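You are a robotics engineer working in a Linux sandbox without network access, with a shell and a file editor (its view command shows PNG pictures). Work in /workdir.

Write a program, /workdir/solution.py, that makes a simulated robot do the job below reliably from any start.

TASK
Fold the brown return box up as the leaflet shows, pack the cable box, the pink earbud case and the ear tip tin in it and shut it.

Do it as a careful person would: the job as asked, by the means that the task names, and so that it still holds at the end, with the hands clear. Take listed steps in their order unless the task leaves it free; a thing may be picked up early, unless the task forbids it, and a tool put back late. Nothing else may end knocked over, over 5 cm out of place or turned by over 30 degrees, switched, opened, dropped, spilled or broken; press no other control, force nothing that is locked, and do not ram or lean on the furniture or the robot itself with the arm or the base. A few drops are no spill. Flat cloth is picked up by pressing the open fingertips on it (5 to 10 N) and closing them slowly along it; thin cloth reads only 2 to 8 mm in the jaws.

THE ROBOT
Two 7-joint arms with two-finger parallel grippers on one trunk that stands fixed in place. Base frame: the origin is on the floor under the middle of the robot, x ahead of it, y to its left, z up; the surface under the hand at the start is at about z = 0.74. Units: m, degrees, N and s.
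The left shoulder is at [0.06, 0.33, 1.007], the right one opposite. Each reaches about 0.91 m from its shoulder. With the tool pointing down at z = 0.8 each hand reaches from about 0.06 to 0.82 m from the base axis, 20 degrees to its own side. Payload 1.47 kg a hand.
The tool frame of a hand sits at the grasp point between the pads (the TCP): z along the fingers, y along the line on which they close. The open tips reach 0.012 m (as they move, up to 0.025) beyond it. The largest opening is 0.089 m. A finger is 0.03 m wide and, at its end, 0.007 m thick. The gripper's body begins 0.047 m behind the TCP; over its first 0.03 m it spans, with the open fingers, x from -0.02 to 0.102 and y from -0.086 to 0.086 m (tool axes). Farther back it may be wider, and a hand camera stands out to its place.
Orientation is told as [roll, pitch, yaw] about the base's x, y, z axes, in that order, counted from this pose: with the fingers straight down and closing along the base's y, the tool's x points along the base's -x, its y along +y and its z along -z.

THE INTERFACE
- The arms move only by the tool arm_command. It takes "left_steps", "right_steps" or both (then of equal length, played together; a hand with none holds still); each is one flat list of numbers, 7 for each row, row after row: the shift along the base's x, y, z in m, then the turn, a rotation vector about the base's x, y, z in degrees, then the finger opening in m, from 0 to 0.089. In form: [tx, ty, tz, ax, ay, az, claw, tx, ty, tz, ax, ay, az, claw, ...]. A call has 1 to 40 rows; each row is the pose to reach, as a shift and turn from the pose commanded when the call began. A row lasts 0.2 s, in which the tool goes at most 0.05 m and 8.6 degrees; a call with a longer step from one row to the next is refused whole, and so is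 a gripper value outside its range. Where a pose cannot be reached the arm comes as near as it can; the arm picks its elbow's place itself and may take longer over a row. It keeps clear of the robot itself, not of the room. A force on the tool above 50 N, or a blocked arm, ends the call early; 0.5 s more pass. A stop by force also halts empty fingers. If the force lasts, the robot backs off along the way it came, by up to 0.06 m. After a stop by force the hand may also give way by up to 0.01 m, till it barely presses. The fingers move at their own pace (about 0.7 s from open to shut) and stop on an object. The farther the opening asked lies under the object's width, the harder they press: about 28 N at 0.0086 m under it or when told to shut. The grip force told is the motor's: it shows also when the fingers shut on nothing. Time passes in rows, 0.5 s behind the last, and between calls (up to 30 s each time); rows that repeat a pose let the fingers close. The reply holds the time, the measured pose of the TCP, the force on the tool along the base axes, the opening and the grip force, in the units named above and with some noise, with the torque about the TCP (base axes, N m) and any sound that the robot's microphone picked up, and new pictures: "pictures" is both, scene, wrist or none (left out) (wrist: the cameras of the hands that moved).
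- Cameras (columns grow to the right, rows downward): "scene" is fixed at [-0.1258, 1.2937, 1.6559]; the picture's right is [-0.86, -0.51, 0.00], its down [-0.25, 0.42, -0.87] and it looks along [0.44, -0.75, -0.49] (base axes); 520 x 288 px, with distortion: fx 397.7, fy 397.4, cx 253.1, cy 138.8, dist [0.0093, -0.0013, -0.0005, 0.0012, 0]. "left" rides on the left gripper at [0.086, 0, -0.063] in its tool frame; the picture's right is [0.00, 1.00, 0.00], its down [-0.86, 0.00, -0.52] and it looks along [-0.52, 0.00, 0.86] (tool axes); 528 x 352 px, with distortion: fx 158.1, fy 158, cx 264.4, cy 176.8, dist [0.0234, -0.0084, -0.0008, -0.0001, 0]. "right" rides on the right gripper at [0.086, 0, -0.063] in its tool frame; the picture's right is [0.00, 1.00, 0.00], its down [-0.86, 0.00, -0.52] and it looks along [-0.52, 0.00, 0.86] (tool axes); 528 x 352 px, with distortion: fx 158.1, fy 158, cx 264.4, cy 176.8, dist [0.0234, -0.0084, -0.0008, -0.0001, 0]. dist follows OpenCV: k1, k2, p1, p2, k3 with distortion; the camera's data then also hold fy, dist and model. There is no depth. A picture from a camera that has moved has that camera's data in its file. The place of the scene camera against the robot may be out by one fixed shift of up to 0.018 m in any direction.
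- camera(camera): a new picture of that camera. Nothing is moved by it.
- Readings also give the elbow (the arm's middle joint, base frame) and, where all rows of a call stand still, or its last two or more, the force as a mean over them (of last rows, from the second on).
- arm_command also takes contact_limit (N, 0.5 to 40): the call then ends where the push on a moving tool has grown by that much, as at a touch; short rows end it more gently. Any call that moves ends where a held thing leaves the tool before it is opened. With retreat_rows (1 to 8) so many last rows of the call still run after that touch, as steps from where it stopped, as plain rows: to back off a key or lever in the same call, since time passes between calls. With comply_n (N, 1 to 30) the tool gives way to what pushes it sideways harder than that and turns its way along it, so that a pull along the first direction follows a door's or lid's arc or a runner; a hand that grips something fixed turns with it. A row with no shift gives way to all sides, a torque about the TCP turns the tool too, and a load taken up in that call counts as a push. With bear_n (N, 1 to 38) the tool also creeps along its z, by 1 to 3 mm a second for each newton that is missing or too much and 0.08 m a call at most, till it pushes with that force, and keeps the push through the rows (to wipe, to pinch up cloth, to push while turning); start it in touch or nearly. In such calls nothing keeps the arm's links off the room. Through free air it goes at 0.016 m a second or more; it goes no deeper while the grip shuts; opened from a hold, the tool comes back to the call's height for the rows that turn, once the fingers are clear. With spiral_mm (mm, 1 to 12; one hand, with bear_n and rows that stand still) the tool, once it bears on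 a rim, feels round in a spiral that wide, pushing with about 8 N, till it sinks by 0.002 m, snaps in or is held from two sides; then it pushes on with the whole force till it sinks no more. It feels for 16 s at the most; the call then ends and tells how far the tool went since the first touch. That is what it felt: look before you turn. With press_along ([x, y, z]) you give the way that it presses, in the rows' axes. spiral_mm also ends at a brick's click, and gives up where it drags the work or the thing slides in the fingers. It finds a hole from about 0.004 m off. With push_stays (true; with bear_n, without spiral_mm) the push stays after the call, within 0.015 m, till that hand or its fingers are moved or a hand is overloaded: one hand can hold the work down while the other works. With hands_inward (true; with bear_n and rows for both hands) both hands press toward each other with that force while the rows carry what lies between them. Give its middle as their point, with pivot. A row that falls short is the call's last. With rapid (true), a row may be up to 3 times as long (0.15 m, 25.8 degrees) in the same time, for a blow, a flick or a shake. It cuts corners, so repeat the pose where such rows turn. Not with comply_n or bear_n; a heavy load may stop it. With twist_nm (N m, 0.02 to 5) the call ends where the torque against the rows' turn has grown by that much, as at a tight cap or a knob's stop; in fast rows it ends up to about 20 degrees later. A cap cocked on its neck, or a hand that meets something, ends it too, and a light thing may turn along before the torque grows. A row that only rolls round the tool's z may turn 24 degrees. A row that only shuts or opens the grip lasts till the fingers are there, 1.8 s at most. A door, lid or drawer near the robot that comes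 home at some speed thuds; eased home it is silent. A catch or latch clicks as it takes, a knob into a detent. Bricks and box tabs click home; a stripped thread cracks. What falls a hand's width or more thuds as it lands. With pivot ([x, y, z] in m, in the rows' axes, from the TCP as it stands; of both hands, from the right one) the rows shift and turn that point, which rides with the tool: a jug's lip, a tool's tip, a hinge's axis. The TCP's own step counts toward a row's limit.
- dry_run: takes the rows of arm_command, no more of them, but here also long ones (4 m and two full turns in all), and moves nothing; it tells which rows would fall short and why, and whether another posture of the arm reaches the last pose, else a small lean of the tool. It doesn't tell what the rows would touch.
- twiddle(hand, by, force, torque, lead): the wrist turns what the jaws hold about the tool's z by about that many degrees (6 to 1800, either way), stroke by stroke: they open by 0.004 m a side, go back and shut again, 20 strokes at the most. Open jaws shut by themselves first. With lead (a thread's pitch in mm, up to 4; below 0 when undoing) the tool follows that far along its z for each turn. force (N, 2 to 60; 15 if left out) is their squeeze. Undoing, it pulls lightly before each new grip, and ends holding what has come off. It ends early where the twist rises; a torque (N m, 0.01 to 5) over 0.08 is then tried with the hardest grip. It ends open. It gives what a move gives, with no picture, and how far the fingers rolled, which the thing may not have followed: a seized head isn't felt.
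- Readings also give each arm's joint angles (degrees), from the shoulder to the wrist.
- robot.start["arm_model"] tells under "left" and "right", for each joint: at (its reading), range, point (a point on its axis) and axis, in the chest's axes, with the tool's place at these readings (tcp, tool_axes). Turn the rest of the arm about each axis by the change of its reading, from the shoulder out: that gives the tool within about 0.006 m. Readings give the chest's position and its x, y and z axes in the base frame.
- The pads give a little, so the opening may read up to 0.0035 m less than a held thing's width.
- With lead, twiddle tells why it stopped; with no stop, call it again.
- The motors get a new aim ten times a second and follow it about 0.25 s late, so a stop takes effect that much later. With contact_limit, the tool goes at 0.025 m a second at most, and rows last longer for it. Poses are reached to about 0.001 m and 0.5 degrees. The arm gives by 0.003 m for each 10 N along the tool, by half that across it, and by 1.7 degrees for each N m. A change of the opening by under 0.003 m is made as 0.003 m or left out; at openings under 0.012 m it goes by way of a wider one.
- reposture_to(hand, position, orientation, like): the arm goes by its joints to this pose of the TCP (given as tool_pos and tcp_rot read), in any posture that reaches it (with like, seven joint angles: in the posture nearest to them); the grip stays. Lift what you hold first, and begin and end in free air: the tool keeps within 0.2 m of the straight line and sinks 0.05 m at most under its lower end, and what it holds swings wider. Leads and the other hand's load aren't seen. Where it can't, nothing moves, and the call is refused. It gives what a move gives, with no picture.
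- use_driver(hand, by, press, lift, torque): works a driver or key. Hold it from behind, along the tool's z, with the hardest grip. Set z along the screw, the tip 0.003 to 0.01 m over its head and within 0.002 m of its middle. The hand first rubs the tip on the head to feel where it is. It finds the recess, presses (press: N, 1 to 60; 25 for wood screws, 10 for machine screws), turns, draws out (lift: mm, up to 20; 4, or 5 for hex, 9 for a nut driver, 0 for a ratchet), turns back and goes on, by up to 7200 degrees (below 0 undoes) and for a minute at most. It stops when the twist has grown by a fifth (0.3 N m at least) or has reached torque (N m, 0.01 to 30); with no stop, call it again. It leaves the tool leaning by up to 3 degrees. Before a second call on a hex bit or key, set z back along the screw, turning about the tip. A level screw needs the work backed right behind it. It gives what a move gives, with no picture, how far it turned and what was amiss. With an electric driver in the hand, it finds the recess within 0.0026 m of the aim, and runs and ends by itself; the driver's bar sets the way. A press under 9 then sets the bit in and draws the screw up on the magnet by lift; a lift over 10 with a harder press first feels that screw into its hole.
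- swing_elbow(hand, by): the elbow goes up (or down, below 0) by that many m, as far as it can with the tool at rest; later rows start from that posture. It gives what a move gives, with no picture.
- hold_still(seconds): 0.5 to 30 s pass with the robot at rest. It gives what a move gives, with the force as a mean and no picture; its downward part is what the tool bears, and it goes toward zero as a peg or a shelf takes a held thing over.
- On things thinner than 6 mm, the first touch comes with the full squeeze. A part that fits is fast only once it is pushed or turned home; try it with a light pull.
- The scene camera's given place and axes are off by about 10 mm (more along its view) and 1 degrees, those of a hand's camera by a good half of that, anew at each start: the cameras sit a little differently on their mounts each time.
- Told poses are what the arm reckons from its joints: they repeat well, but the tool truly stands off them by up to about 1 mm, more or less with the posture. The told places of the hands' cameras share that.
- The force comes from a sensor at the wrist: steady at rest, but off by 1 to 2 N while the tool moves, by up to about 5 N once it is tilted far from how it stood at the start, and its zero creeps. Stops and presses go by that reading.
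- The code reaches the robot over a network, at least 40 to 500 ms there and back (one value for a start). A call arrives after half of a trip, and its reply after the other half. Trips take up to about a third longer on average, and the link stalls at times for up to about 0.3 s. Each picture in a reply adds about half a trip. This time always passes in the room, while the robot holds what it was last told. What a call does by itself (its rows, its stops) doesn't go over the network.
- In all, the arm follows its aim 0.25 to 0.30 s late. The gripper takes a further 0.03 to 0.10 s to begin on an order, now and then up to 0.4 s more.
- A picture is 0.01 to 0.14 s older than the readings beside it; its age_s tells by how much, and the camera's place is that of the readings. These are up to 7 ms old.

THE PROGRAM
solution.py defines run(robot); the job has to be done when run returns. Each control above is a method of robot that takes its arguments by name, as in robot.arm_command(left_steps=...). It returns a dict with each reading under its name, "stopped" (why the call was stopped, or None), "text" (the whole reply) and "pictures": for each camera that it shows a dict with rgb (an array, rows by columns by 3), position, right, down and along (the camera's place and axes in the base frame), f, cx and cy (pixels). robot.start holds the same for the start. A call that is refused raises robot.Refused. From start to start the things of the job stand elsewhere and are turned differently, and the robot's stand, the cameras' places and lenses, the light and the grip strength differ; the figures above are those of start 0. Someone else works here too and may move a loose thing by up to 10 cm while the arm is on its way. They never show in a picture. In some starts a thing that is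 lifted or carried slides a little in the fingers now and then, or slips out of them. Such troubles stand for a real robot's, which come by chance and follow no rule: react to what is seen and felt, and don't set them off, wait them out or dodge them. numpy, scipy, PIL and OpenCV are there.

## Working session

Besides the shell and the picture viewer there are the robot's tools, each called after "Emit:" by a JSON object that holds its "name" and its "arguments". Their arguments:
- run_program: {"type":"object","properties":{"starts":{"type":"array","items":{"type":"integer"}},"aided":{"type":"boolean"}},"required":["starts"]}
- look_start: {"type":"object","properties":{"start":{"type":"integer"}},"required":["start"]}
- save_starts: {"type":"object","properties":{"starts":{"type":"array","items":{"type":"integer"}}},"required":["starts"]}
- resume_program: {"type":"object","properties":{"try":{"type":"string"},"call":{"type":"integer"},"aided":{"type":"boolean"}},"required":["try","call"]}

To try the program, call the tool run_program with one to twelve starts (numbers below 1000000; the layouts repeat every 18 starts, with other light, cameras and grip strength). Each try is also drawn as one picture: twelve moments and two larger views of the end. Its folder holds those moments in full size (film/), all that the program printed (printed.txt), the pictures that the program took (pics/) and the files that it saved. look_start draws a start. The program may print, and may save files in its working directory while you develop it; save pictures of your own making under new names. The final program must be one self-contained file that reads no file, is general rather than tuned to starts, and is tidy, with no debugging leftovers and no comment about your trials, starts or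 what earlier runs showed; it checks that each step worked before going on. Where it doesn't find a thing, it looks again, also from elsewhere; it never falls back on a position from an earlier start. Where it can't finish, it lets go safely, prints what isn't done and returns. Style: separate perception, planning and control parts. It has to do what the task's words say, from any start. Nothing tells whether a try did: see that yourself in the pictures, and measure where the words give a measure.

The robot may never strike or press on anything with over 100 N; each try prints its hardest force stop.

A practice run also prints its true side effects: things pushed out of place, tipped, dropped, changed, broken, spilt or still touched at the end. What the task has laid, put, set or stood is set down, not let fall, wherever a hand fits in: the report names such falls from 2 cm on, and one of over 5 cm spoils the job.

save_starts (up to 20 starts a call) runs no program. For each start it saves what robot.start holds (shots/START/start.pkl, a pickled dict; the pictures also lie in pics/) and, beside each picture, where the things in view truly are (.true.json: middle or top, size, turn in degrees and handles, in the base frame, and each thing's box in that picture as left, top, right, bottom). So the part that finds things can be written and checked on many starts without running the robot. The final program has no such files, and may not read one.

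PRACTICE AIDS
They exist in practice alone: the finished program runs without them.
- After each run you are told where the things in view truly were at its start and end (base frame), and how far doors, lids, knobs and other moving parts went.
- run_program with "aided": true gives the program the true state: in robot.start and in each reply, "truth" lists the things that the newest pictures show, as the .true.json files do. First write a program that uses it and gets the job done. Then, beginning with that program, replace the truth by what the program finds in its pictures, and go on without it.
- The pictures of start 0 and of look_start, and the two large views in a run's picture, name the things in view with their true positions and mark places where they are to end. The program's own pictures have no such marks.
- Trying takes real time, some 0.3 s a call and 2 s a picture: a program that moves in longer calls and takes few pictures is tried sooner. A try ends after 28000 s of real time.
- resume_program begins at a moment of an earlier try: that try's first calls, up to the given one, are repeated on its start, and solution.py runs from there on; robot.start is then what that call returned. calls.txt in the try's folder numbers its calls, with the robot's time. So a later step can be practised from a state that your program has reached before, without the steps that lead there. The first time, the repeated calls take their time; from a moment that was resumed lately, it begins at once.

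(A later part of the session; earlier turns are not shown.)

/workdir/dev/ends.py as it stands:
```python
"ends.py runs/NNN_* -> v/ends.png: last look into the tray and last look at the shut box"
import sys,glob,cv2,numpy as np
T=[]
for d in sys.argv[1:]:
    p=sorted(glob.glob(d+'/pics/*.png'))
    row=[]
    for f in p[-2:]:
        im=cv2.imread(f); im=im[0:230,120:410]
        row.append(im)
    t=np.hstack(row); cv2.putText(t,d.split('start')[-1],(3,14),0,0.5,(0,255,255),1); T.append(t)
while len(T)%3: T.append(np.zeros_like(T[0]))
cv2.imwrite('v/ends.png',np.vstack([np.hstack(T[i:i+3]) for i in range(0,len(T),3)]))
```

Emit:
{"name": "run_program", "arguments": {"starts": [47033,47034,47035,47036,47037,47038,47039,47040,47041,47042,47043,47044]}}

```text
start 47033: the program ran to its end; ended at 839 s after 354 calls; force stops 0; side effects: none; picture: runs/075_start47033/film.png
truly, at the start (base frame, m): brown return box middle [0.382, -0.115, 0.741], turned -89.0 degrees; cable box middle [0.632, -0.359, 0.749], turned 6.0 degrees; brown return box inside top [0.384, -0.115, 0.743], turned -89.0 degrees; pink earbud case middle [0.373, 0.125, 0.751], turned 87.0 degrees; ear tip tin middle [0.505, -0.321, 0.748], turned 172.0 degrees; brown return box left back ear middle [0.465, 0.004, 0.741], turned to 0.0 degrees (shut 90.0, open 0.0); brown return box left side middle [0.379, 0.002, 0.741], turned to 0.0 degrees (shut 90.0, open 0.0); brown return box left lid wing middle [0.55, -0.005, 0.741], turned to 0.0 degrees (shut 90.0, open 0.0); brown return box back wall middle [0.469, -0.113, 0.741], turned to -0.0 degrees (shut 90.0, open 0.0); brown return box lid middle [0.55, -0.111, 0.741], turned to -0.0 degrees (shut 90.0, open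 0.0); brown return box left front ear middle [0.292, 0.0, 0.741], turned to -0.0 degrees (shut 90.0, open 0.0); brown return box right back ear middle [0.471, -0.229, 0.741], turned to 0.0 degrees (shut 90.0, open 0.0); brown return box lid flap middle [0.627, -0.109, 0.741], turned to -0.0 degrees (shut 90.0, open 0.0); brown return box right side middle [0.385, -0.231, 0.741], turned to 0.0 degrees (shut 90.0, open 0.0); brown return box front wall middle [0.295, -0.117, 0.741], turned to -0.0 degrees (shut 90.0, open 0.0); brown return box right lid wing middle [0.556, -0.216, 0.741], turned to 0.0 degrees (shut 90.0, open 0.0)
truly, at the end (base frame, m): brown return box inside top [0.502, 0.003, 0.743], turned -180.0 degrees; green wide plug middle [0.48, 0.31, 0.744], turned -90.0 degrees; green narrow plug middle [0.479, 0.258, 0.744], turned -90.0 degrees; green lead middle [0.369, 0.284, 0.742]; blue narrow plug middle [0.479, 0.376, 0.744], turned -90.0 degrees; blue lead middle [0.37, 0.402, 0.742]; blue wide plug middle [0.48, 0.428, 0.744], turned -90.0 degrees; repaired phone middle [0.651, 0.336, 0.783], turned -90.0 degrees; repaired phone middle [0.651, 0.252, 0.783], turned -90.0 degrees; brown return box wall top middle [0.502, 0.063, 0.792], turned to 85.0 degrees (shut 90.0, open 0.0); brown return box back wall middle [0.502, -0.058, 0.767], turned to 87.4 degrees (shut 90.0, open 0.0); brown return box front wall middle [0.502, 0.067, 0.767], turned to 89.4 degrees (shut 90.0, open 0.0); repaired phone middle [0.651, 0.42, 0.783], turned -90.0 degrees; brown return box inner wall middle [0.502, 0.06, 0.767], turned to 94.2 degrees (shut 90.0, open 0.0); brown return box lid flap middle [0.502, 0.055, 0.772], turned to 87.6 degrees (shut 90.0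, open 0.0); brown return box lid middle [0.502, -0.002, 0.792], turned to 92.0 degrees (shut 90.0, open 0.0)
truly, parts that move: brown return box left back ear turns from 90 (shut) to 0 (open) degrees: 0 at the start, -72.6 to 161.5 on the way, 89.5 at the end; brown return box left side turns from 90 (shut) to 0 (open) degrees: 0 at the start, 0 to 159 on the way, 91.4 at the end; brown return box left lid wing turns from 90 (shut) to 0 (open) degrees: 0 at the start, 0 to 162.9 on the way, 94.4 at the end; brown return box back wall turns from 90 (shut) to 0 (open) degrees: -0 at the start, -1.3 to 90.5 on the way, 87.4 at the end; brown return box lid turns from 90 (shut) to 0 (open) degrees: -0 at the start, -0.2 to 92 on the way, 92 at the end; brown return box left front ear turns from 90 (shut) to 0 (open) degrees: -0 at the start, -72.6 to 155.7 on the way, 89.6 at the end; brown return box right back ear turns from 90 (shut) to 0 (open) degrees: 0 at the start, -74.1 to 159.8 on the way, 89.5 at the end; brown return box lid flap turns from 90 (shut) to 0 (open) degrees: -0 at the start, -0 to 106.8 on the way, 87.6 at the end

start 47034: the program ran to its end; ended at 951 s after 370 calls; force stops 0; side effects: none; picture: runs/075_start47034/film.png
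truly, at the start (base frame, m): brown return box middle [0.584, 0.054, 0.741], turned -83.0 degrees; cable box middle [0.682, -0.189, 0.749], turned -42.0 degrees; brown return box inside top [0.585, 0.054, 0.743], turned -83.0 degrees; pink earbud case middle [0.472, 0.31, 0.751], turned 129.0 degrees; ear tip tin middle [0.434, -0.07, 0.748], turned -87.0 degrees; brown return box right front ear middle [0.51, -0.071, 0.741], turned to 0.0 degrees (shut 90.0, open 0.0); brown return box right side middle [0.597, -0.062, 0.741], turned to 0.0 degrees (shut 90.0, open 0.0); brown return box left front ear middle [0.483, 0.16, 0.741], turned to -0.0 degrees (shut 90.0, open 0.0); brown return box right back ear middle [0.682, -0.052, 0.742], turned to 0.0 degrees (shut 90.0, open 0.0); brown return box left side middle [0.57, 0.17, 0.741], turned to 0.0 degrees (shut 90.0, open 0.0); brown return box inner wall middle [0.441, 0.038, 0.741], turned to -0.0 degrees (shut 90.0, open 0.0); brown return box wall top middle [0.469, 0.041, 0.741], turned to -0.0 degrees (shut 90.0, open 0.0); brown return box front wall middle [0.497, 0.044, 0.741], turned to -0.0 degrees (shut 90.0, open 0.0); brown return box right lid wing middle [0.766, -0.031, 0.742], turned to 0.0 degrees (shut 90.0, open 0.0); duster middle [0.583, -0.566, 0.761], its own corners [[0.541, -0.483, 0.751], [0.58, -0.535, 0.741], [0.683, -0.622, 0.754], [0.547, -0.492, 0.762]], 21% lying open; green lead middle [0.469, 0.434, 0.742]
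truly, at the end (base frame, m): brown return box middle [0.51, 0.026, 0.741], turned -180.0 degrees; brown return box inside top [0.51, 0.025, 0.743], turned -180.0 degrees; green lead middle [0.469, 0.434, 0.742]; green narrow plug middle [0.579, 0.408, 0.744], turned -90.0 degrees; green wide plug middle [0.58, 0.46, 0.744], turned -90.0 degrees; brown return box wall top middle [0.51, 0.085, 0.792], turned to 84.7 degrees (shut 90.0, open 0.0); brown return box front wall middle [0.51, 0.088, 0.767], turned to 89.5 degrees (shut 90.0, open 0.0); brown return box back wall middle [0.511, -0.036, 0.767], turned to 87.5 degrees (shut 90.0, open 0.0); brown return box inner wall middle [0.51, 0.081, 0.768], turned to 94.5 degrees (shut 90.0, open 0.0); blue lead middle [0.47, 0.552, 0.742]; blue narrow plug middle [0.579, 0.526, 0.744], turned -90.0 degrees; brown return box lid middle [0.51, 0.019, 0.791], turned to 92.6 degrees (shut 90.0, open 0.0); brown return box right lid wing middle [0.425, 0.021, 0.773], turned to 94.8 degrees (shut 90.0, open 0.0); brown return box right side middle [0.419, 0.026, 0.767], turned to 91.4 degrees (shut 90.0, open 0.0); blue wide plug middle [0.58, 0.578, 0.744], turned -90.0 degrees; repaired phone middle [0.751, 0.402, 0.783], turned -90.0 degrees
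truly, parts that move: brown return box right front ear turns from 90 (shut) to 0 (open) degrees: 0 at the start, -71.1 to 160.3 on the way, 89.6 at the end; brown return box right side turns from 90 (shut) to 0 (open) degrees: 0 at the start, 0 to 158.6 on the way, 91.4 at the end; brown return box left front ear turns from 90 (shut) to 0 (open) degrees: -0 at the start, -71 to 157.5 on the way, 89.6 at the end; brown return box right back ear turns from 90 (shut) to 0 (open) degrees: 0 at the start, -71.1 to 158.7 on the way, 89.5 at the end; brown return box left side turns from 90 (shut) to 0 (open) degrees: 0 at the start, 0 to 158.5 on the way, 91.3 at the end; brown return box inner wall turns from 90 (shut) to 0 (open) degrees: -0 at the start, -0 to 108.4 on the way, 94.5 at the end; brown return box wall top turns from 90 (shut) to 0 (open) degrees: -0 at the start, -0 to 98.7 on the way, 84.7 at the end; brown return box front wall turns from 90 (shut) to 0 (open) degrees: -0 at the start, -0.1 to 90.6 on the way, 89.5 at the end
pack the earbud case: stopped in row 6 (left hand): the held thing left the tool; the commanded pose is now the measured one

start 47035: the program ran to its end; ended at 957 s after 368 calls; force stops 0; side effects: none; picture: runs/075_start47035/film.png
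truly, at the start (base frame, m): brown return box middle [0.571, 0.039, 0.741], turned -89.0 degrees; cable box middle [0.683, -0.181, 0.749], turned 53.0 degrees; brown return box inside top [0.573, 0.039, 0.743], turned -89.0 degrees; pink earbud case middle [0.429, 0.234, 0.751], turned -5.0 degrees; ear tip tin middle [0.561, -0.183, 0.748], turned -35.0 degrees; brown return box left front ear middle [0.482, 0.154, 0.741], turned to -0.0 degrees (shut 90.0, open 0.0); brown return box left side middle [0.57, 0.156, 0.741], turned to 0.0 degrees (shut 90.0, open 0.0); brown return box inner wall middle [0.428, 0.037, 0.741], turned to -0.0 degrees (shut 90.0, open 0.0); brown return box wall top middle [0.456, 0.038, 0.741], turned to -0.0 degrees (shut 90.0, open 0.0); brown return box front wall middle [0.484, 0.038, 0.741], turned to -0.0 degrees (shut 90.0, open 0.0); brown return box right front ear middle [0.485, -0.079, 0.741], turned to -0.0 degrees (shut 90.0, open 0.0); brown return box left back ear middle [0.656, 0.156, 0.741], turned to 0.0 degrees (shut 90.0, open 0.0); brown return box right side middle [0.573, -0.078, 0.741], turned to 0.0 degrees (shut 90.0, open 0.0); green lead middle [0.469, 0.434, 0.742]; green narrow plug middle [0.579, 0.408, 0.744], turned -90.0 degrees; brown return box back wall middle [0.658, 0.04, 0.741], turned to -0.0 degrees (shut 90.0, open 0.0)
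truly, at the end (base frame, m): brown return box middle [0.516, 0.027, 0.741], turned 180.0 degrees; brown return box inside top [0.516, 0.025, 0.743], turned 180.0 degrees; green lead middle [0.469, 0.434, 0.742]; green narrow plug middle [0.579, 0.408, 0.744], turned -90.0 degrees; green wide plug middle [0.58, 0.46, 0.744], turned -90.0 degrees; brown return box wall top middle [0.516, 0.086, 0.792], turned to 84.1 degrees (shut 90.0, open 0.0); brown return box back wall middle [0.516, -0.036, 0.767], turned to 87.5 degrees (shut 90.0, open 0.0); brown return box front wall middle [0.516, 0.089, 0.767], turned to 89.5 degrees (shut 90.0, open 0.0); brown return box inner wall middle [0.516, 0.082, 0.768], turned to 95.0 degrees (shut 90.0, open 0.0); blue lead middle [0.47, 0.552, 0.742]; brown return box lid middle [0.516, 0.02, 0.791], turned to 92.8 degrees (shut 90.0, open 0.0); brown return box right side middle [0.425, 0.027, 0.767], turned to 91.4 degrees (shut 90.0, open 0.0); repaired phone middle [0.751, 0.402, 0.783], turned -90.0 degrees; brown return box left lid wing middle [0.601, 0.023, 0.773], turned to 95.3 degrees (shut 90.0, open 0.0); brown return box left side middle [0.606, 0.027, 0.767], turned to 91.4 degrees (shut 90.0, open 0.0); duster middle [0.583, -0.566, 0.761], its own corners [[0.541, -0.483, 0.751], [0.58, -0.535, 0.741], [0.683, -0.622, 0.754], [0.547, -0.492, 0.762]], 21% lying open
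truly, parts that move: brown return box left front ear turns from 90 (shut) to 0 (open) degrees: -0 at the start, -71 to 158.4 on the way, 89.6 at the end; brown return box left side turns from 90 (shut) to 0 (open) degrees: 0 at the start, 0 to 158.5 on the way, 91.4 at the end; brown return box inner wall turns from 90 (shut) to 0 (open) degrees: -0 at the start, -0 to 109.2 on the way, 95 at the end; brown return box wall top turns from 90 (shut) to 0 (open) degrees: -0 at the start, -0 to 98.9 on the way, 84.1 at the end; brown return box front wall turns from 90 (shut) to 0 (open) degrees: -0 at the start, -0.1 to 90.5 on the way, 89.5 at the end; brown return box right front ear turns from 90 (shut) to 0 (open) degrees: -0 at the start, -71.2 to 159 on the way, 89.6 at the end; brown return box left back ear turns from 90 (shut) to 0 (open) degrees: 0 at the start, -71 to 160.7 on the way, 89.5 at the end; brown return box right side turns from 90 (shut) to 0 (open) degrees: 0 at the start, 0 to 158.6 on the way, 91.4 at the end
raise the right side: the jaws missed the cable box

start 47036: the program ran to its end; ended at 843 s after 343 calls; force stops 0; side effects: none; picture: runs/075_start47036/film.png
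truly, at the start (base frame, m): brown return box middle [0.428, -0.032, 0.741], turned -98.0 degrees; cable box middle [0.369, -0.221, 0.749], turned -45.0 degrees; brown return box inside top [0.429, -0.032, 0.743], turned -98.0 degrees; pink earbud case middle [0.276, 0.256, 0.751], turned 116.0 degrees; ear tip tin middle [0.256, -0.192, 0.748], turned -156.0 degrees; brown return box left front ear middle [0.357, 0.095, 0.741], turned to -0.0 degrees (shut 90.0, open 0.0); brown return box left side middle [0.443, 0.084, 0.741], turned to 0.0 degrees (shut 90.0, open 0.0); brown return box right side middle [0.412, -0.147, 0.741], turned to 0.0 degrees (shut 90.0, open 0.0); brown return box right back ear middle [0.497, -0.159, 0.741], turned to 0.0 degrees (shut 90.0, open 0.0); brown return box front wall middle [0.342, -0.02, 0.741], turned to -0.0 degrees (shut 90.0, open 0.0); brown return box wall top middle [0.314, -0.016, 0.741], turned to -0.0 degrees (shut 90.0, open 0.0); brown return box inner wall middle [0.286, -0.013, 0.741], turned to -0.0 degrees (shut 90.0, open 0.0); brown return box left back ear middle [0.529, 0.072, 0.741], turned to 0.0 degrees (shut 90.0, open 0.0); brown return box right front ear middle [0.325, -0.135, 0.741], turned to -0.0 degrees (shut 90.0, open 0.0); brown return box right lid wing middle [0.583, -0.159, 0.741], turned to 0.0 degrees (shut 90.0, open 0.0); brown return box back wall middle [0.514, -0.044, 0.741], turned to -0.0 degrees (shut 90.0, open 0.0)
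truly, at the end (base frame, m): brown return box inside top [0.48, 0.024, 0.743], turned 179.0 degrees; green narrow plug middle [0.429, 0.408, 0.744], turned -90.0 degrees; green wide plug middle [0.43, 0.46, 0.744], turned -90.0 degrees; repaired phone middle [0.601, 0.402, 0.783], turned -90.0 degrees; green lead middle [0.319, 0.434, 0.742]; brown return box wall top middle [0.481, 0.085, 0.792], turned to 83.5 degrees (shut 90.0, open 0.0); blue narrow plug middle [0.429, 0.526, 0.744], turned -90.0 degrees; brown return box back wall middle [0.479, -0.037, 0.767], turned to 87.5 degrees (shut 90.0, open 0.0); brown return box front wall middle [0.481, 0.088, 0.767], turned to 89.5 degrees (shut 90.0, open 0.0); brown return box inner wall middle [0.481, 0.081, 0.768], turned to 95.6 degrees (shut 90.0, open 0.0); brown return box lid middle [0.48, 0.019, 0.791], turned to 92.7 degrees (shut 90.0, open 0.0); blue lead middle [0.32, 0.552, 0.742]; blue wide plug middle [0.43, 0.578, 0.744], turned -90.0 degrees; brown return box right side middle [0.389, 0.028, 0.767], turned to 91.4 degrees (shut 90.0, open 0.0); duster middle [0.433, -0.566, 0.761], its own corners [[0.391, -0.484, 0.751], [0.43, -0.535, 0.741], [0.533, -0.623, 0.754], [0.397, -0.492, 0.762]], 21% lying open; brown return box left lid wing middle [0.565, 0.021, 0.773], turned to 94.5 degrees (shut 90.0, open 0.0)
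truly, parts that move: brown return box left front ear turns from 90 (shut) to 0 (open) degrees: -0 at the start, -72.5 to 157.4 on the way, 89.6 at the end; brown return box left side turns from 90 (shut) to 0 (open) degrees: 0 at the start, 0 to 159 on the way, 91.3 at the end; brown return box right side turns from 90 (shut) to 0 (open) degrees: 0 at the start, 0 to 159.4 on the way, 91.4 at the end; brown return box right back ear turns from 90 (shut) to 0 (open) degrees: 0 at the start, -73.9 to 162.1 on the way, 89.5 at the end; brown return box front wall turns from 90 (shut) to 0 (open) degrees: -0 at the start, -0 to 90.6 on the way, 89.5 at the end; brown return box wall top turns from 90 (shut) to 0 (open) degrees: -0 at the start, -0 to 98.6 on the way, 83.5 at the end; brown return box inner wall turns from 90 (shut) to 0 (open) degrees: -0 at the start, -0 to 109.4 on the way, 95.6 at the end; brown return box left back ear turns from 90 (shut) to 0 (open) degrees: 0 at the start, -72.5 to 159.4 on the way, 89.5 at the end

start 47037: the program ran to its end; ended at 898 s after 385 calls; force stops 0; side effects: none; picture: runs/075_start47037/film.png
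truly, at the start (base frame, m): brown return box middle [0.371, -0.061, 0.741], turned -98.0 degrees; cable box middle [0.463, -0.267, 0.749], turned 150.0 degrees; brown return box inside top [0.372, -0.061, 0.743], turned -98.0 degrees; pink earbud case middle [0.326, 0.202, 0.751], turned 140.0 degrees; ear tip tin middle [0.357, -0.26, 0.748], turned 70.0 degrees; brown return box left side middle [0.387, 0.054, 0.741], turned to 0.0 degrees (shut 90.0, open 0.0); brown return box left front ear middle [0.301, 0.067, 0.741], turned to -0.0 degrees (shut 90.0, open 0.0); brown return box left back ear middle [0.472, 0.042, 0.741], turned to 0.0 degrees (shut 90.0, open 0.0); brown return box front wall middle [0.285, -0.049, 0.741], turned to -0.0 degrees (shut 90.0, open 0.0); brown return box back wall middle [0.457, -0.073, 0.741], turned to -0.0 degrees (shut 90.0, open 0.0); brown return box wall top middle [0.257, -0.045, 0.741], turned to -0.0 degrees (shut 90.0, open 0.0); brown return box right back ear middle [0.44, -0.189, 0.741], turned to 0.0 degrees (shut 90.0, open 0.0); brown return box right side middle [0.354, -0.177, 0.741], turned to 0.0 degrees (shut 90.0, open 0.0); brown return box left lid wing middle [0.555, 0.019, 0.741], turned to 0.0 degrees (shut 90.0, open 0.0); brown return box inner wall middle [0.229, -0.041, 0.741], turned to -0.0 degrees (shut 90.0, open 0.0); brown return box lid middle [0.537, -0.085, 0.741], turned to -0.0 degrees (shut 90.0, open 0.0)
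truly, at the end (base frame, m): brown return box inside top [0.503, 0.027, 0.743], turned 180.0 degrees; green narrow plug middle [0.479, 0.308, 0.744], turned -90.0 degrees; green wide plug middle [0.48, 0.36, 0.744], turned -90.0 degrees; green lead middle [0.369, 0.334, 0.742]; blue narrow plug middle [0.479, 0.426, 0.744], turned -90.0 degrees; blue lead middle [0.37, 0.452, 0.742]; blue wide plug middle [0.48, 0.478, 0.744], turned -90.0 degrees; repaired phone middle [0.651, 0.302, 0.783], turned -90.0 degrees; repaired phone middle [0.651, 0.386, 0.783], turned -90.0 degrees; brown return box wall top middle [0.503, 0.088, 0.792], turned to 83.1 degrees (shut 90.0, open 0.0); brown return box back wall middle [0.503, -0.034, 0.767], turned to 87.6 degrees (shut 90.0, open 0.0); brown return box front wall middle [0.503, 0.091, 0.767], turned to 89.5 degrees (shut 90.0, open 0.0); brown return box inner wall middle [0.503, 0.084, 0.768], turned to 96.0 degrees (shut 90.0, open 0.0); repaired phone middle [0.651, 0.47, 0.783], turned -90.0 degrees; brown return box lid middle [0.503, 0.022, 0.79], turned to 94.0 degrees (shut 90.0, open 0.0); brown return box right side middle [0.412, 0.029, 0.767], turned to 91.4 degrees (shut 90.0, open 0.0)
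truly, parts that move: brown return box left side turns from 90 (shut) to 0 (open) degrees: 0 at the start, 0 to 159.2 on the way, 91.4 at the end; brown return box left front ear turns from 90 (shut) to 0 (open) degrees: -0 at the start, -72.9 to 158.4 on the way, 89.6 at the end; brown return box left back ear turns from 90 (shut) to 0 (open) degrees: 0 at the start, -72.8 to 158.8 on the way, 89.5 at the end; brown return box front wall turns from 90 (shut) to 0 (open) degrees: -0 at the start, -0.1 to 90.5 on the way, 89.5 at the end; brown return box back wall turns from 90 (shut) to 0 (open) degrees: -0 at the start, -1.4 to 90.5 on the way, 87.6 at the end; brown return box wall top turns from 90 (shut) to 0 (open) degrees: -0 at the start, -0 to 98.5 on the way, 83.1 at the end; brown return box right back ear turns from 90 (shut) to 0 (open) degrees: 0 at the start, -73.7 to 161.1 on the way, 89.5 at the end; brown return box right side turns from 90 (shut) to 0 (open) degrees: 0 at the start, 0 to 159.4 on the way, 91.4 at the end
raise the right side: the jaws missed the ear tip tin
pack the cable box: stopped in row 40 (right hand): the held thing left the tool; the commanded pose is now the measured one

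start 47038: the program ran to its end; ended at 999 s after 391 calls; force stops 0; side effects: none; picture: runs/075_start47038/film.png
truly, at the start (base frame, m): brown return box middle [0.539, -0.29, 0.741], turned 173.0 degrees; cable box middle [0.299, -0.355, 0.749], turned -95.0 degrees; brown return box inside top [0.539, -0.292, 0.743], turned 173.0 degrees; pink earbud case middle [0.302, -0.034, 0.751], turned 0.0 degrees; ear tip tin middle [0.35, -0.214, 0.748], turned 44.0 degrees; brown return box right lid wing middle [0.414, -0.448, 0.741], turned to 0.0 degrees (shut 90.0, open 0.0); brown return box right back ear middle [0.413, -0.362, 0.741], turned to 0.0 degrees (shut 90.0, open 0.0); brown return box lid middle [0.519, -0.457, 0.741], turned to -0.0 degrees (shut 90.0, open 0.0); brown return box lid flap middle [0.51, -0.534, 0.741], turned to -0.0 degrees (shut 90.0, open 0.0); brown return box right front ear middle [0.434, -0.19, 0.741], turned to -0.0 degrees (shut 90.0, open 0.0); brown return box right side middle [0.423, -0.276, 0.741], turned to -0.0 degrees (shut 90.0, open 0.0); brown return box back wall middle [0.529, -0.376, 0.741], turned to -0.0 degrees (shut 90.0, open 0.0); brown return box inner wall middle [0.556, -0.148, 0.741], turned to 0.0 degrees (shut 90.0, open 0.0); duster middle [0.432, -0.716, 0.761], its own corners [[0.391, -0.634, 0.751], [0.43, -0.686, 0.741], [0.533, -0.773, 0.754], [0.397, -0.642, 0.762]], 21% lying open; brown return box wall top middle [0.553, -0.176, 0.741], turned to 0.0 degrees (shut 90.0, open 0.0); brown return box front wall middle [0.549, -0.204, 0.741], turned to -0.0 degrees (shut 90.0, open 0.0)
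truly, at the end (base frame, m): brown return box inside top [0.478, -0.004, 0.743], turned 179.0 degrees; green wide plug middle [0.43, 0.31, 0.744], turned -90.0 degrees; green narrow plug middle [0.429, 0.258, 0.744], turned -90.0 degrees; blue narrow plug middle [0.429, 0.376, 0.744], turned -90.0 degrees; green lead middle [0.32, 0.284, 0.742]; repaired phone middle [0.601, 0.252, 0.783], turned -90.0 degrees; repaired phone middle [0.601, 0.336, 0.783], turned -90.0 degrees; blue wide plug middle [0.43, 0.428, 0.744], turned -90.0 degrees; blue lead middle [0.32, 0.402, 0.742]; repaired phone middle [0.601, 0.42, 0.783], turned -90.0 degrees; brown return box wall top middle [0.479, 0.056, 0.792], turned to 83.3 degrees (shut 90.0, open 0.0); brown return box back wall middle [0.477, -0.065, 0.767], turned to 87.5 degrees (shut 90.0, open 0.0); brown return box front wall middle [0.479, 0.06, 0.767], turned to 89.5 degrees (shut 90.0, open 0.0); brown return box inner wall middle [0.479, 0.053, 0.768], turned to 95.9 degrees (shut 90.0, open 0.0); brown return box lid middle [0.478, -0.009, 0.792], turned to 92.1 degrees (shut 90.0, open 0.0); brown return box right side middle [0.387, 0.0, 0.767], turned to 91.4 degrees (shut 90.0, open 0.0)
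truly, parts that move: brown return box right lid wing turns from 90 (shut) to 0 (open) degrees: 0 at the start, 0 to 163.7 on the way, 95.8 at the end; brown return box right back ear turns from 90 (shut) to 0 (open) degrees: 0 at the start, -75.5 to 161.1 on the way, 89.5 at the end; brown return box lid turns from 90 (shut) to 0 (open) degrees: -0 at the start, -0.2 to 92.1 on the way, 92.1 at the end; brown return box lid flap turns from 90 (shut) to 0 (open) degrees: -0 at the start, -0 to 105.2 on the way, 87.6 at the end; brown return box right front ear turns from 90 (shut) to 0 (open) degrees: -0 at the start, -75.5 to 158.7 on the way, 89.6 at the end; brown return box right side turns from 90 (shut) to 0 (open) degrees: -0 at the start, -0 to 159.9 on the way, 91.4 at the end; brown return box back wall turns from 90 (shut) to 0 (open) degrees: -0 at the start, -1.4 to 90.5 on the way, 87.5 at the end; brown return box inner wall turns from 90 (shut) to 0 (open) degrees: 0 at the start, 0 to 109.9 on the way, 95.9 at the end
pack the cable box: the jaws missed the cable box

start 47039: the program ran to its end; ended at 932 s after 357 calls; force stops 0; side effects: none; picture: runs/075_start47039/film.png
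truly, at the start (base frame, m): brown return box middle [0.447, -0.126, 0.741], turned -57.0 degrees; cable box middle [0.445, -0.36, 0.749], turned -34.0 degrees; brown return box inside top [0.448, -0.125, 0.743], turned -57.0 degrees; pink earbud case middle [0.405, 0.154, 0.751], turned -12.0 degrees; ear tip tin middle [0.581, -0.331, 0.748], turned 22.0 degrees; brown return box right front ear middle [0.436, -0.271, 0.741], turned to -0.0 degrees (shut 90.0, open 0.0); brown return box right side middle [0.51, -0.224, 0.741], turned to -0.0 degrees (shut 90.0, open 0.0); brown return box left back ear middle [0.457, 0.019, 0.741], turned to 0.0 degrees (shut 90.0, open 0.0); brown return box left side middle [0.384, -0.028, 0.741], turned to 0.0 degrees (shut 90.0, open 0.0); brown return box left lid wing middle [0.534, 0.055, 0.741], turned to 0.0 degrees (shut 90.0, open 0.0); brown return box back wall middle [0.52, -0.079, 0.741], turned to -0.0 degrees (shut 90.0, open 0.0); brown return box lid middle [0.589, -0.035, 0.741], turned to -0.0 degrees (shut 90.0, open 0.0); brown return box wall top middle [0.35, -0.188, 0.741], turned to -0.0 degrees (shut 90.0, open 0.0); brown return box inner wall middle [0.326, -0.203, 0.741], turned to -0.0 degrees (shut 90.0, open 0.0); brown return box front wall middle [0.374, -0.173, 0.741], turned to -0.0 degrees (shut 90.0, open 0.0); brown return box right back ear middle [0.582, -0.178, 0.741], turned to 0.0 degrees (shut 90.0, open 0.0)
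truly, at the end (base frame, m): brown return box inside top [0.503, 0.009, 0.743], turned 179.0 degrees; green lead middle [0.42, 0.284, 0.742]; green wide plug middle [0.53, 0.31, 0.744], turned -90.0 degrees; blue lead middle [0.42, 0.402, 0.742]; green narrow plug middle [0.529, 0.258, 0.744], turned -90.0 degrees; blue narrow plug middle [0.529, 0.376, 0.744], turned -90.0 degrees; blue wide plug middle [0.53, 0.428, 0.744], turned -90.0 degrees; brown return box wall top middle [0.504, 0.07, 0.792], turned to 84.5 degrees (shut 90.0, open 0.0); brown return box back wall middle [0.502, -0.052, 0.767], turned to 87.5 degrees (shut 90.0, open 0.0); brown return box front wall middle [0.504, 0.073, 0.767], turned to 89.5 degrees (shut 90.0, open 0.0); brown return box inner wall middle [0.504, 0.066, 0.768], turned to 94.7 degrees (shut 90.0, open 0.0); brown return box lid flap middle [0.504, 0.061, 0.77], turned to 86.9 degrees (shut 90.0, open 0.0); repaired phone middle [0.701, 0.336, 0.783], turned -90.0 degrees; repaired phone middle [0.701, 0.252, 0.783], turned -90.0 degrees; brown return box lid middle [0.503, 0.004, 0.791], turned to 92.8 degrees (shut 90.0, open 0.0); repaired phone middle [0.701, 0.42, 0.783], turned -90.0 degrees
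truly, parts that move: brown return box right front ear turns from 90 (shut) to 0 (open) degrees: -0 at the start, -70.1 to 158.9 on the way, 89.6 at the end; brown return box right side turns from 90 (shut) to 0 (open) degrees: -0 at the start, -0 to 158.2 on the way, 91.4 at the end; brown return box left back ear turns from 90 (shut) to 0 (open) degrees: 0 at the start, -73.4 to 159.2 on the way, 89.5 at the end; brown return box left side turns from 90 (shut) to 0 (open) degrees: 0 at the start, 0 to 159.3 on the way, 91.4 at the end; brown return box left lid wing turns from 90 (shut) to 0 (open) degrees: 0 at the start, 0 to 161.7 on the way, 94.6 at the end; brown return box back wall turns from 90 (shut) to 0 (open) degrees: -0 at the start, -1.3 to 90.6 on the way, 87.5 at the end; brown return box lid turns from 90 (shut) to 0 (open) degrees: -0 at the start, -0.2 to 92.8 on the way, 92.8 at the end; brown return box wall top turns from 90 (shut) to 0 (open) degrees: -0 at the start, -0 to 98.9 on the way, 84.5 at the end
raise the right side: the jaws missed the earbud case

start 47040: the program ran to its end; ended at 859 s after 353 calls; force stops 0; side effects: none; picture: runs/075_start47040/film.png
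truly, at the start (base frame, m): brown return box middle [0.467, -0.02, 0.741], turned -91.0 degrees; cable box middle [0.39, -0.194, 0.749], turned -149.0 degrees; brown return box inside top [0.468, -0.02, 0.743], turned -91.0 degrees; pink earbud case middle [0.346, 0.255, 0.751], turned -137.0 degrees; ear tip tin middle [0.297, -0.146, 0.748], turned 17.0 degrees; brown return box left side middle [0.468, 0.096, 0.741], turned to 0.0 degrees (shut 90.0, open 0.0); brown return box left back ear middle [0.555, 0.095, 0.741], turned to 0.0 degrees (shut 90.0, open 0.0); green narrow plug middle [0.479, 0.358, 0.744], turned -90.0 degrees; brown return box left front ear middle [0.381, 0.097, 0.741], turned to -0.0 degrees (shut 90.0, open 0.0); repaired phone middle [0.651, 0.352, 0.783], turned -90.0 degrees; brown return box left lid wing middle [0.639, 0.083, 0.741], turned to 0.0 degrees (shut 90.0, open 0.0); green wide plug middle [0.48, 0.41, 0.744], turned -90.0 degrees; green lead middle [0.369, 0.384, 0.742]; brown return box back wall middle [0.554, -0.021, 0.741], turned to -0.0 degrees (shut 90.0, open 0.0); repaired phone middle [0.651, 0.436, 0.783], turned -90.0 degrees; brown return box front wall middle [0.38, -0.019, 0.741], turned to -0.0 degrees (shut 90.0, open 0.0)
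truly, at the end (base frame, m): brown return box inside top [0.502, 0.023, 0.743], turned -180.0 degrees; green narrow plug middle [0.479, 0.358, 0.744], turned -90.0 degrees; green lead middle [0.369, 0.384, 0.742]; green wide plug middle [0.48, 0.41, 0.744], turned -90.0 degrees; blue narrow plug middle [0.479, 0.476, 0.744], turned -90.0 degrees; repaired phone middle [0.651, 0.352, 0.783], turned -90.0 degrees; blue lead middle [0.37, 0.502, 0.742]; brown return box wall top middle [0.502, 0.083, 0.792], turned to 83.8 degrees (shut 90.0, open 0.0); blue wide plug middle [0.48, 0.528, 0.744], turned -90.0 degrees; brown return box front wall middle [0.502, 0.087, 0.767], turned to 89.5 degrees (shut 90.0, open 0.0); brown return box back wall middle [0.502, -0.038, 0.767], turned to 87.4 degrees (shut 90.0, open 0.0); repaired phone middle [0.651, 0.436, 0.783], turned -90.0 degrees; brown return box inner wall middle [0.502, 0.079, 0.768], turned to 95.4 degrees (shut 90.0, open 0.0); brown return box lid middle [0.502, 0.018, 0.792], turned to 92.0 degrees (shut 90.0, open 0.0); brown return box right side middle [0.411, 0.024, 0.767], turned to 91.3 degrees (shut 90.0, open 0.0); repaired phone middle [0.651, 0.52, 0.783], turned -90.0 degrees
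truly, parts that move: brown return box left side turns from 90 (shut) to 0 (open) degrees: 0 at the start, 0 to 159 on the way, 91.3 at the end; brown return box left back ear turns from 90 (shut) to 0 (open) degrees: 0 at the start, -72.5 to 158.7 on the way, 89.5 at the end; brown return box left front ear turns from 90 (shut) to 0 (open) degrees: -0 at the start, -72.6 to 158.9 on the way, 89.6 at the end; brown return box left lid wing turns from 90 (shut) to 0 (open) degrees: 0 at the start, 0 to 162.7 on the way, 94.8 at the end; brown return box back wall turns from 90 (shut) to 0 (open) degrees: -0 at the start, -1.4 to 90.5 on the way, 87.4 at the end; brown return box front wall turns from 90 (shut) to 0 (open) degrees: -0 at the start, -0.1 to 90.5 on the way, 89.5 at the end; brown return box right front ear turns from 90 (shut) to 0 (open) degrees: -0 at the start, -73.4 to 158.9 on the way, 89.6 at the end; brown return box right side turns from 90 (shut) to 0 (open) degrees: 0 at the start, 0 to 159.3 on the way, 91.3 at the end

start 47041: the program ran to its end; ended at 925 s after 371 calls; force stops 0; side effects: none; picture: runs/075_start47041/film.png
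truly, at the start (base frame, m): brown return box middle [0.424, 0.017, 0.741], turned -72.0 degrees; cable box middle [0.414, -0.201, 0.749], turned -50.0 degrees; brown return box inside top [0.426, 0.017, 0.743], turned -72.0 degrees; pink earbud case middle [0.332, 0.221, 0.751], turned -81.0 degrees; ear tip tin middle [0.304, -0.174, 0.748], turned -15.0 degrees; brown return box left back ear middle [0.471, 0.154, 0.741], turned to 0.0 degrees (shut 90.0, open 0.0); brown return box left side middle [0.389, 0.128, 0.741], turned to 0.0 degrees (shut 90.0, open 0.0); brown return box back wall middle [0.507, 0.043, 0.741], turned to -0.0 degrees (shut 90.0, open 0.0); brown return box left lid wing middle [0.555, 0.169, 0.741], turned to 0.0 degrees (shut 90.0, open 0.0); brown return box right side middle [0.46, -0.094, 0.741], turned to 0.0 degrees (shut 90.0, open 0.0); brown return box left front ear middle [0.306, 0.101, 0.741], turned to -0.0 degrees (shut 90.0, open 0.0); brown return box right front ear middle [0.377, -0.121, 0.741], turned to -0.0 degrees (shut 90.0, open 0.0); brown return box lid middle [0.585, 0.068, 0.741], turned to -0.0 degrees (shut 90.0, open 0.0); brown return box right back ear middle [0.542, -0.068, 0.741], turned to 0.0 degrees (shut 90.0, open 0.0); brown return box front wall middle [0.342, -0.01, 0.741], turned to -0.0 degrees (shut 90.0, open 0.0); brown return box wall top middle [0.315, -0.018, 0.741], turned to -0.0 degrees (shut 90.0, open 0.0)
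truly, at the end (base frame, m): brown return box inside top [0.5, 0.03, 0.743], turned 179.0 degrees; green narrow plug middle [0.479, 0.408, 0.744], turned -90.0 degrees; green lead middle [0.369, 0.434, 0.742]; green wide plug middle [0.48, 0.46, 0.744], turned -90.0 degrees; repaired phone middle [0.651, 0.402, 0.783], turned -90.0 degrees; brown return box wall top middle [0.501, 0.09, 0.792], turned to 84.0 degrees (shut 90.0, open 0.0); blue narrow plug middle [0.479, 0.526, 0.744], turned -90.0 degrees; brown return box back wall middle [0.499, -0.031, 0.767], turned to 87.5 degrees (shut 90.0, open 0.0); brown return box front wall middle [0.501, 0.093, 0.767], turned to 89.5 degrees (shut 90.0, open 0.0); brown return box inner wall middle [0.501, 0.086, 0.768], turned to 95.1 degrees (shut 90.0, open 0.0); blue lead middle [0.37, 0.552, 0.742]; blue wide plug middle [0.48, 0.578, 0.744], turned -90.0 degrees; brown return box lid middle [0.5, 0.025, 0.791], turned to 92.9 degrees (shut 90.0, open 0.0); brown return box right side middle [0.409, 0.033, 0.767], turned to 91.3 degrees (shut 90.0, open 0.0); duster middle [0.483, -0.566, 0.761], its own corners [[0.441, -0.484, 0.751], [0.48, -0.535, 0.741], [0.583, -0.622, 0.754], [0.447, -0.492, 0.762]], 21% lying open; brown return box left lid wing middle [0.586, 0.026, 0.773], turned to 94.5 degrees (shut 90.0, open 0.0)
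truly, parts that move: brown return box left back ear turns from 90 (shut) to 0 (open) degrees: 0 at the start, -73.6 to 159.9 on the way, 89.5 at the end; brown return box left side turns from 90 (shut) to 0 (open) degrees: 0 at the start, 0 to 159.4 on the way, 91.3 at the end; brown return box back wall turns from 90 (shut) to 0 (open) degrees: -0 at the start, -1 to 90.6 on the way, 87.5 at the end; brown return box left lid wing turns from 90 (shut) to 0 (open) degrees: 0 at the start, 0 to 162.7 on the way, 94.5 at the end; brown return box right side turns from 90 (shut) to 0 (open) degrees: 0 at the start, 0 to 158.8 on the way, 91.3 at the end; brown return box left front ear turns from 90 (shut) to 0 (open) degrees: -0 at the start, -73.7 to 158.4 on the way, 89.6 at the end; brown return box right front ear turns from 90 (shut) to 0 (open) degrees: -0 at the start, -71.9 to 159 on the way, 89.6 at the end; brown return box lid turns from 90 (shut) to 0 (open) degrees: -0 at the start, -0.2 to 92.9 on the way, 92.9 at the end
pack the earbud case: stopped in row 9 (left hand): the held thing left the tool; the commanded pose is now the measured one

start 47042: the program ran to its end; ended at 1033 s after 383 calls; force stops 0; side effects: none; picture: runs/075_start47042/film.png
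truly, at the start (base frame, m): brown return box middle [0.431, -0.007, 0.741], turned -63.0 degrees; cable box middle [0.549, -0.223, 0.749], turned 19.0 degrees; brown return box inside top [0.433, -0.006, 0.743], turned -63.0 degrees; pink earbud case middle [0.457, 0.219, 0.751], turned -46.0 degrees; ear tip tin middle [0.652, -0.107, 0.748], turned -77.0 degrees; brown return box left back ear middle [0.455, 0.136, 0.741], turned to 0.0 degrees (shut 90.0, open 0.0); brown return box right front ear middle [0.407, -0.151, 0.741], turned to -0.0 degrees (shut 90.0, open 0.0); brown return box left side middle [0.378, 0.097, 0.741], turned to 0.0 degrees (shut 90.0, open 0.0); brown return box left lid wing middle [0.535, 0.165, 0.741], turned to 0.0 degrees (shut 90.0, open 0.0); brown return box right side middle [0.485, -0.111, 0.741], turned to -0.0 degrees (shut 90.0, open 0.0); brown return box back wall middle [0.508, 0.033, 0.741], turned to -0.0 degrees (shut 90.0, open 0.0); brown return box lid middle [0.581, 0.07, 0.741], turned to -0.0 degrees (shut 90.0, open 0.0); brown return box left front ear middle [0.3, 0.057, 0.741], turned to -0.0 degrees (shut 90.0, open 0.0); brown return box right back ear middle [0.561, -0.071, 0.741], turned to 0.0 degrees (shut 90.0, open 0.0); brown return box wall top middle [0.329, -0.06, 0.741], turned to -0.0 degrees (shut 90.0, open 0.0); brown return box front wall middle [0.354, -0.047, 0.741], turned to -0.0 degrees (shut 90.0, open 0.0)
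truly, at the end (base frame, m): brown return box inside top [0.503, 0.024, 0.743], turned -179.0 degrees; green lead middle [0.419, 0.434, 0.742]; green narrow plug middle [0.529, 0.408, 0.744], turned -90.0 degrees; green wide plug middle [0.53, 0.46, 0.744], turned -90.0 degrees; brown return box wall top middle [0.502, 0.084, 0.792], turned to 84.1 degrees (shut 90.0, open 0.0); brown return box back wall middle [0.503, -0.037, 0.767], turned to 87.5 degrees (shut 90.0, open 0.0); brown return box front wall middle [0.502, 0.088, 0.767], turned to 89.5 degrees (shut 90.0, open 0.0); brown return box inner wall middle [0.502, 0.081, 0.768], turned to 95.0 degrees (shut 90.0, open 0.0); blue narrow plug middle [0.529, 0.526, 0.744], turned -90.0 degrees; blue lead middle [0.42, 0.552, 0.742]; repaired phone middle [0.701, 0.402, 0.783], turned -90.0 degrees; brown return box lid middle [0.503, 0.019, 0.791], turned to 92.9 degrees (shut 90.0, open 0.0); brown return box right side middle [0.412, 0.025, 0.767], turned to 91.4 degrees (shut 90.0, open 0.0); repaired phone middle [0.701, 0.486, 0.783], turned -90.0 degrees; duster middle [0.533, -0.566, 0.761], its own corners [[0.491, -0.483, 0.751], [0.53, -0.535, 0.741], [0.633, -0.622, 0.754], [0.497, -0.492, 0.762]], 21% lying open; brown return box left lid wing middle [0.588, 0.022, 0.773], turned to 95.8 degrees (shut 90.0, open 0.0)
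truly, parts that move: brown return box left back ear turns from 90 (shut) to 0 (open) degrees: 0 at the start, -73 to 159.6 on the way, 89.5 at the end; brown return box right front ear turns from 90 (shut) to 0 (open) degrees: -0 at the start, -71.1 to 159.9 on the way, 89.6 at the end; brown return box left side turns from 90 (shut) to 0 (open) degrees: 0 at the start, 0 to 159.1 on the way, 91.4 at the end; brown return box left lid wing turns from 90 (shut) to 0 (open) degrees: 0 at the start, 0 to 163.6 on the way, 95.8 at the end; brown return box right side turns from 90 (shut) to 0 (open) degrees: -0 at the start, -0 to 158.5 on the way, 91.4 at the end; brown return box back wall turns from 90 (shut) to 0 (open) degrees: -0 at the start, -1.4 to 90.5 on the way, 87.5 at the end; brown return box lid turns from 90 (shut) to 0 (open) degrees: -0 at the start, -0.2 to 92.9 on the way, 92.9 at the end; brown return box left front ear turns from 90 (shut) to 0 (open) degrees: -0 at the start, -73 to 158.4 on the way, 89.6 at the end
raise the right side: stopped in row 7 (right hand): the held thing left the tool; the commanded pose is now the measured one

start 47043: the program ran to its end; ended at 864 s after 350 calls; force stops 0; side effects: none; picture: runs/075_start47043/film.png
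truly, at the start (base frame, m): brown return box middle [0.499, -0.136, 0.741], turned -64.0 degrees; cable box middle [0.651, -0.302, 0.749], turned -105.0 degrees; brown return box inside top [0.501, -0.135, 0.743], turned -64.0 degrees; pink earbud case middle [0.451, 0.182, 0.751], turned 70.0 degrees; ear tip tin middle [0.422, -0.342, 0.748], turned 170.0 degrees; brown return box left side middle [0.448, -0.031, 0.741], turned to -0.0 degrees (shut 90.0, open 0.0); brown return box left front ear middle [0.369, -0.07, 0.741], turned to -0.0 degrees (shut 90.0, open 0.0); brown return box inner wall middle [0.371, -0.199, 0.741], turned to -0.0 degrees (shut 90.0, open 0.0); brown return box wall top middle [0.396, -0.187, 0.741], turned to -0.0 degrees (shut 90.0, open 0.0); brown return box right front ear middle [0.472, -0.279, 0.741], turned to -0.0 degrees (shut 90.0, open 0.0); brown return box left back ear middle [0.525, 0.007, 0.741], turned to 0.0 degrees (shut 90.0, open 0.0); brown return box front wall middle [0.421, -0.174, 0.741], turned to -0.0 degrees (shut 90.0, open 0.0); brown return box right side middle [0.55, -0.241, 0.741], turned to 0.0 degrees (shut 90.0, open 0.0); brown return box left lid wing middle [0.606, 0.034, 0.741], turned to 0.0 degrees (shut 90.0, open 0.0); brown return box back wall middle [0.577, -0.098, 0.741], turned to -0.0 degrees (shut 90.0, open 0.0); green lead middle [0.469, 0.284, 0.742]
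truly, at the end (base frame, m): brown return box inside top [0.509, -0.001, 0.743], turned -179.0 degrees; green lead middle [0.469, 0.284, 0.742]; blue lead middle [0.47, 0.402, 0.742]; green wide plug middle [0.58, 0.31, 0.744], turned -90.0 degrees; green narrow plug middle [0.579, 0.258, 0.744], turned -90.0 degrees; blue narrow plug middle [0.579, 0.376, 0.744], turned -90.0 degrees; blue wide plug middle [0.58, 0.428, 0.744], turned -90.0 degrees; brown return box wall top middle [0.508, 0.059, 0.792], turned to 83.3 degrees (shut 90.0, open 0.0); brown return box front wall middle [0.508, 0.062, 0.767], turned to 89.5 degrees (shut 90.0, open 0.0); brown return box back wall middle [0.51, -0.062, 0.767], turned to 87.5 degrees (shut 90.0, open 0.0); brown return box inner wall middle [0.508, 0.055, 0.768], turned to 95.9 degrees (shut 90.0, open 0.0); brown return box lid flap middle [0.509, 0.051, 0.772], turned to 87.5 degrees (shut 90.0, open 0.0); brown return box lid middle [0.509, -0.007, 0.792], turned to 92.2 degrees (shut 90.0, open 0.0); brown return box right side middle [0.418, -0.001, 0.767], turned to 91.4 degrees (shut 90.0, open 0.0); repaired phone middle [0.751, 0.252, 0.783], turned -90.0 degrees; repaired phone middle [0.751, 0.336, 0.783], turned -90.0 degrees
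truly, parts that move: brown return box left side turns from 90 (shut) to 0 (open) degrees: -0 at the start, -0 to 159.1 on the way, 91.3 at the end; brown return box left front ear turns from 90 (shut) to 0 (open) degrees: -0 at the start, -72.9 to 158 on the way, 89.6 at the end; brown return box inner wall turns from 90 (shut) to 0 (open) degrees: -0 at the start, -0 to 109.2 on the way, 95.9 at the end; brown return box wall top turns from 90 (shut) to 0 (open) degrees: -0 at the start, -0 to 98.4 on the way, 83.3 at the end; brown return box right front ear turns from 90 (shut) to 0 (open) degrees: -0 at the start, -69.7 to 161.1 on the way, 89.6 at the end; brown return box left back ear turns from 90 (shut) to 0 (open) degrees: 0 at the start, -72.9 to 159.1 on the way, 89.5 at the end; brown return box front wall turns from 90 (shut) to 0 (open) degrees: -0 at the start, -0.1 to 90.5 on the way, 89.5 at the end; brown return box right side turns from 90 (shut) to 0 (open) degrees: 0 at the start, 0 to 158.1 on the way, 91.4 at the end

start 47044: the program ran to its end; ended at 1094 s after 392 calls; force stops 0; side effects: none; picture: runs/075_start47044/film.png
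truly, at the start (base frame, m): brown return box middle [0.487, 0.007, 0.741], turned -72.0 degrees; cable box middle [0.381, -0.27, 0.749], turned 175.0 degrees; brown return box inside top [0.489, 0.007, 0.743], turned -72.0 degrees; pink earbud case middle [0.428, 0.248, 0.751], turned -151.0 degrees; ear tip tin middle [0.67, -0.169, 0.748], turned -50.0 degrees; brown return box right front ear middle [0.44, -0.131, 0.741], turned to -0.0 degrees (shut 90.0, open 0.0); brown return box left side middle [0.451, 0.118, 0.741], turned to 0.0 degrees (shut 90.0, open 0.0); brown return box right side middle [0.523, -0.104, 0.741], turned to 0.0 degrees (shut 90.0, open 0.0); brown return box left front ear middle [0.368, 0.091, 0.741], turned to -0.0 degrees (shut 90.0, open 0.0); brown return box left back ear middle [0.533, 0.144, 0.741], turned to 0.0 degrees (shut 90.0, open 0.0); brown return box right back ear middle [0.605, -0.077, 0.741], turned to 0.0 degrees (shut 90.0, open 0.0); brown return box front wall middle [0.405, -0.02, 0.741], turned to -0.0 degrees (shut 90.0, open 0.0); brown return box back wall middle [0.57, 0.034, 0.741], turned to -0.0 degrees (shut 90.0, open 0.0); brown return box left lid wing middle [0.618, 0.16, 0.741], turned to 0.0 degrees (shut 90.0, open 0.0); brown return box wall top middle [0.378, -0.029, 0.741], turned to -0.0 degrees (shut 90.0, open 0.0); brown return box inner wall middle [0.351, -0.037, 0.741], turned to -0.0 degrees (shut 90.0, open 0.0)
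truly, at the end (base frame, m): brown return box inside top [0.505, 0.026, 0.743], turned 179.0 degrees; green lead middle [0.419, 0.384, 0.742]; green narrow plug middle [0.529, 0.358, 0.744], turned -90.0 degrees; green wide plug middle [0.53, 0.41, 0.744], turned -90.0 degrees; blue lead middle [0.42, 0.502, 0.742]; blue narrow plug middle [0.529, 0.476, 0.744], turned -90.0 degrees; brown return box wall top middle [0.506, 0.086, 0.792], turned to 84.0 degrees (shut 90.0, open 0.0); brown return box back wall middle [0.503, -0.035, 0.767], turned to 87.4 degrees (shut 90.0, open 0.0); brown return box front wall middle [0.506, 0.09, 0.767], turned to 89.5 degrees (shut 90.0, open 0.0); brown return box inner wall middle [0.506, 0.083, 0.768], turned to 95.2 degrees (shut 90.0, open 0.0); blue wide plug middle [0.53, 0.528, 0.744], turned -90.0 degrees; repaired phone middle [0.701, 0.352, 0.783], turned -90.0 degrees; brown return box lid middle [0.505, 0.021, 0.792], turned to 91.7 degrees (shut 90.0, open 0.0); repaired phone middle [0.701, 0.436, 0.783], turned -90.0 degrees; brown return box right side middle [0.414, 0.03, 0.767], turned to 91.3 degrees (shut 90.0, open 0.0); brown return box left lid wing middle [0.59, 0.022, 0.774], turned to 96.6 degrees (shut 90.0, open 0.0)
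truly, parts that move: brown return box right front ear turns from 90 (shut) to 0 (open) degrees: -0 at the start, -70.4 to 158.6 on the way, 89.6 at the end; brown return box left side turns from 90 (shut) to 0 (open) degrees: 0 at the start, 0 to 159 on the way, 91.4 at the end; brown return box right side turns from 90 (shut) to 0 (open) degrees: 0 at the start, 0 to 158.3 on the way, 91.3 at the end; brown return box left front ear turns from 90 (shut) to 0 (open) degrees: -0 at the start, -72.4 to 159.4 on the way, 89.6 at the end; brown return box left back ear turns from 90 (shut) to 0 (open) degrees: 0 at the start, -72.4 to 159.7 on the way, 89.5 at the end; brown return box right back ear turns from 90 (shut) to 0 (open) degrees: 0 at the start, -70.3 to 160.8 on the way, 89.5 at the end; brown return box front wall turns from 90 (shut) to 0 (open) degrees: -0 at the start, -0.1 to 90.6 on the way, 89.5 at the end; brown return box back wall turns from 90 (shut) to 0 (open) degrees: -0 at the start, -1.3 to 90.6 on the way, 87.4 at the end
raise the right side: the jaws missed the cable box
pack the cable box: stopped in row 3 (right hand): the held thing left the tool; the commanded pose is now the measured one
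```

```bash
cd /workdir && python3 dev/ends.py runs/075_* && for d in runs/075_*; do echo $d $(ls $d/pics/*.png | wc -l); cat $d/printed.txt; done
```

```text
runs/075_start47033 48
runs/075_start47034 52
pack the earbud case: stopped in row 6 (left hand): the held thing left the tool; the commanded pose is now the measured one
runs/075_start47035 51
raise the right side: the jaws missed the cable box
runs/075_start47036 47
runs/075_start47037 55
raise the right side: the jaws missed the ear tip tin
pack the cable box: stopped in row 40 (right hand): the held thing left the tool; the commanded pose is now the measured one
runs/075_start47038 56
pack the cable box: the jaws missed the cable box
runs/075_start47039 50
raise the right side: the jaws missed the earbud case
runs/075_start47040 48
runs/075_start47041 52
pack the earbud case: stopped in row 9 (left hand): the held thing left the tool; the commanded pose is now the measured one
runs/075_start47042 52
raise the right side: stopped in row 7 (right hand): the held thing left the tool; the commanded pose is now the measured one
runs/075_start47043 48
runs/075_start47044 55
raise the right side: the jaws missed the cable box
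pack the cable box: stopped in row 3 (right hand): the held thing left the tool; the commanded pose is now the measured one
```

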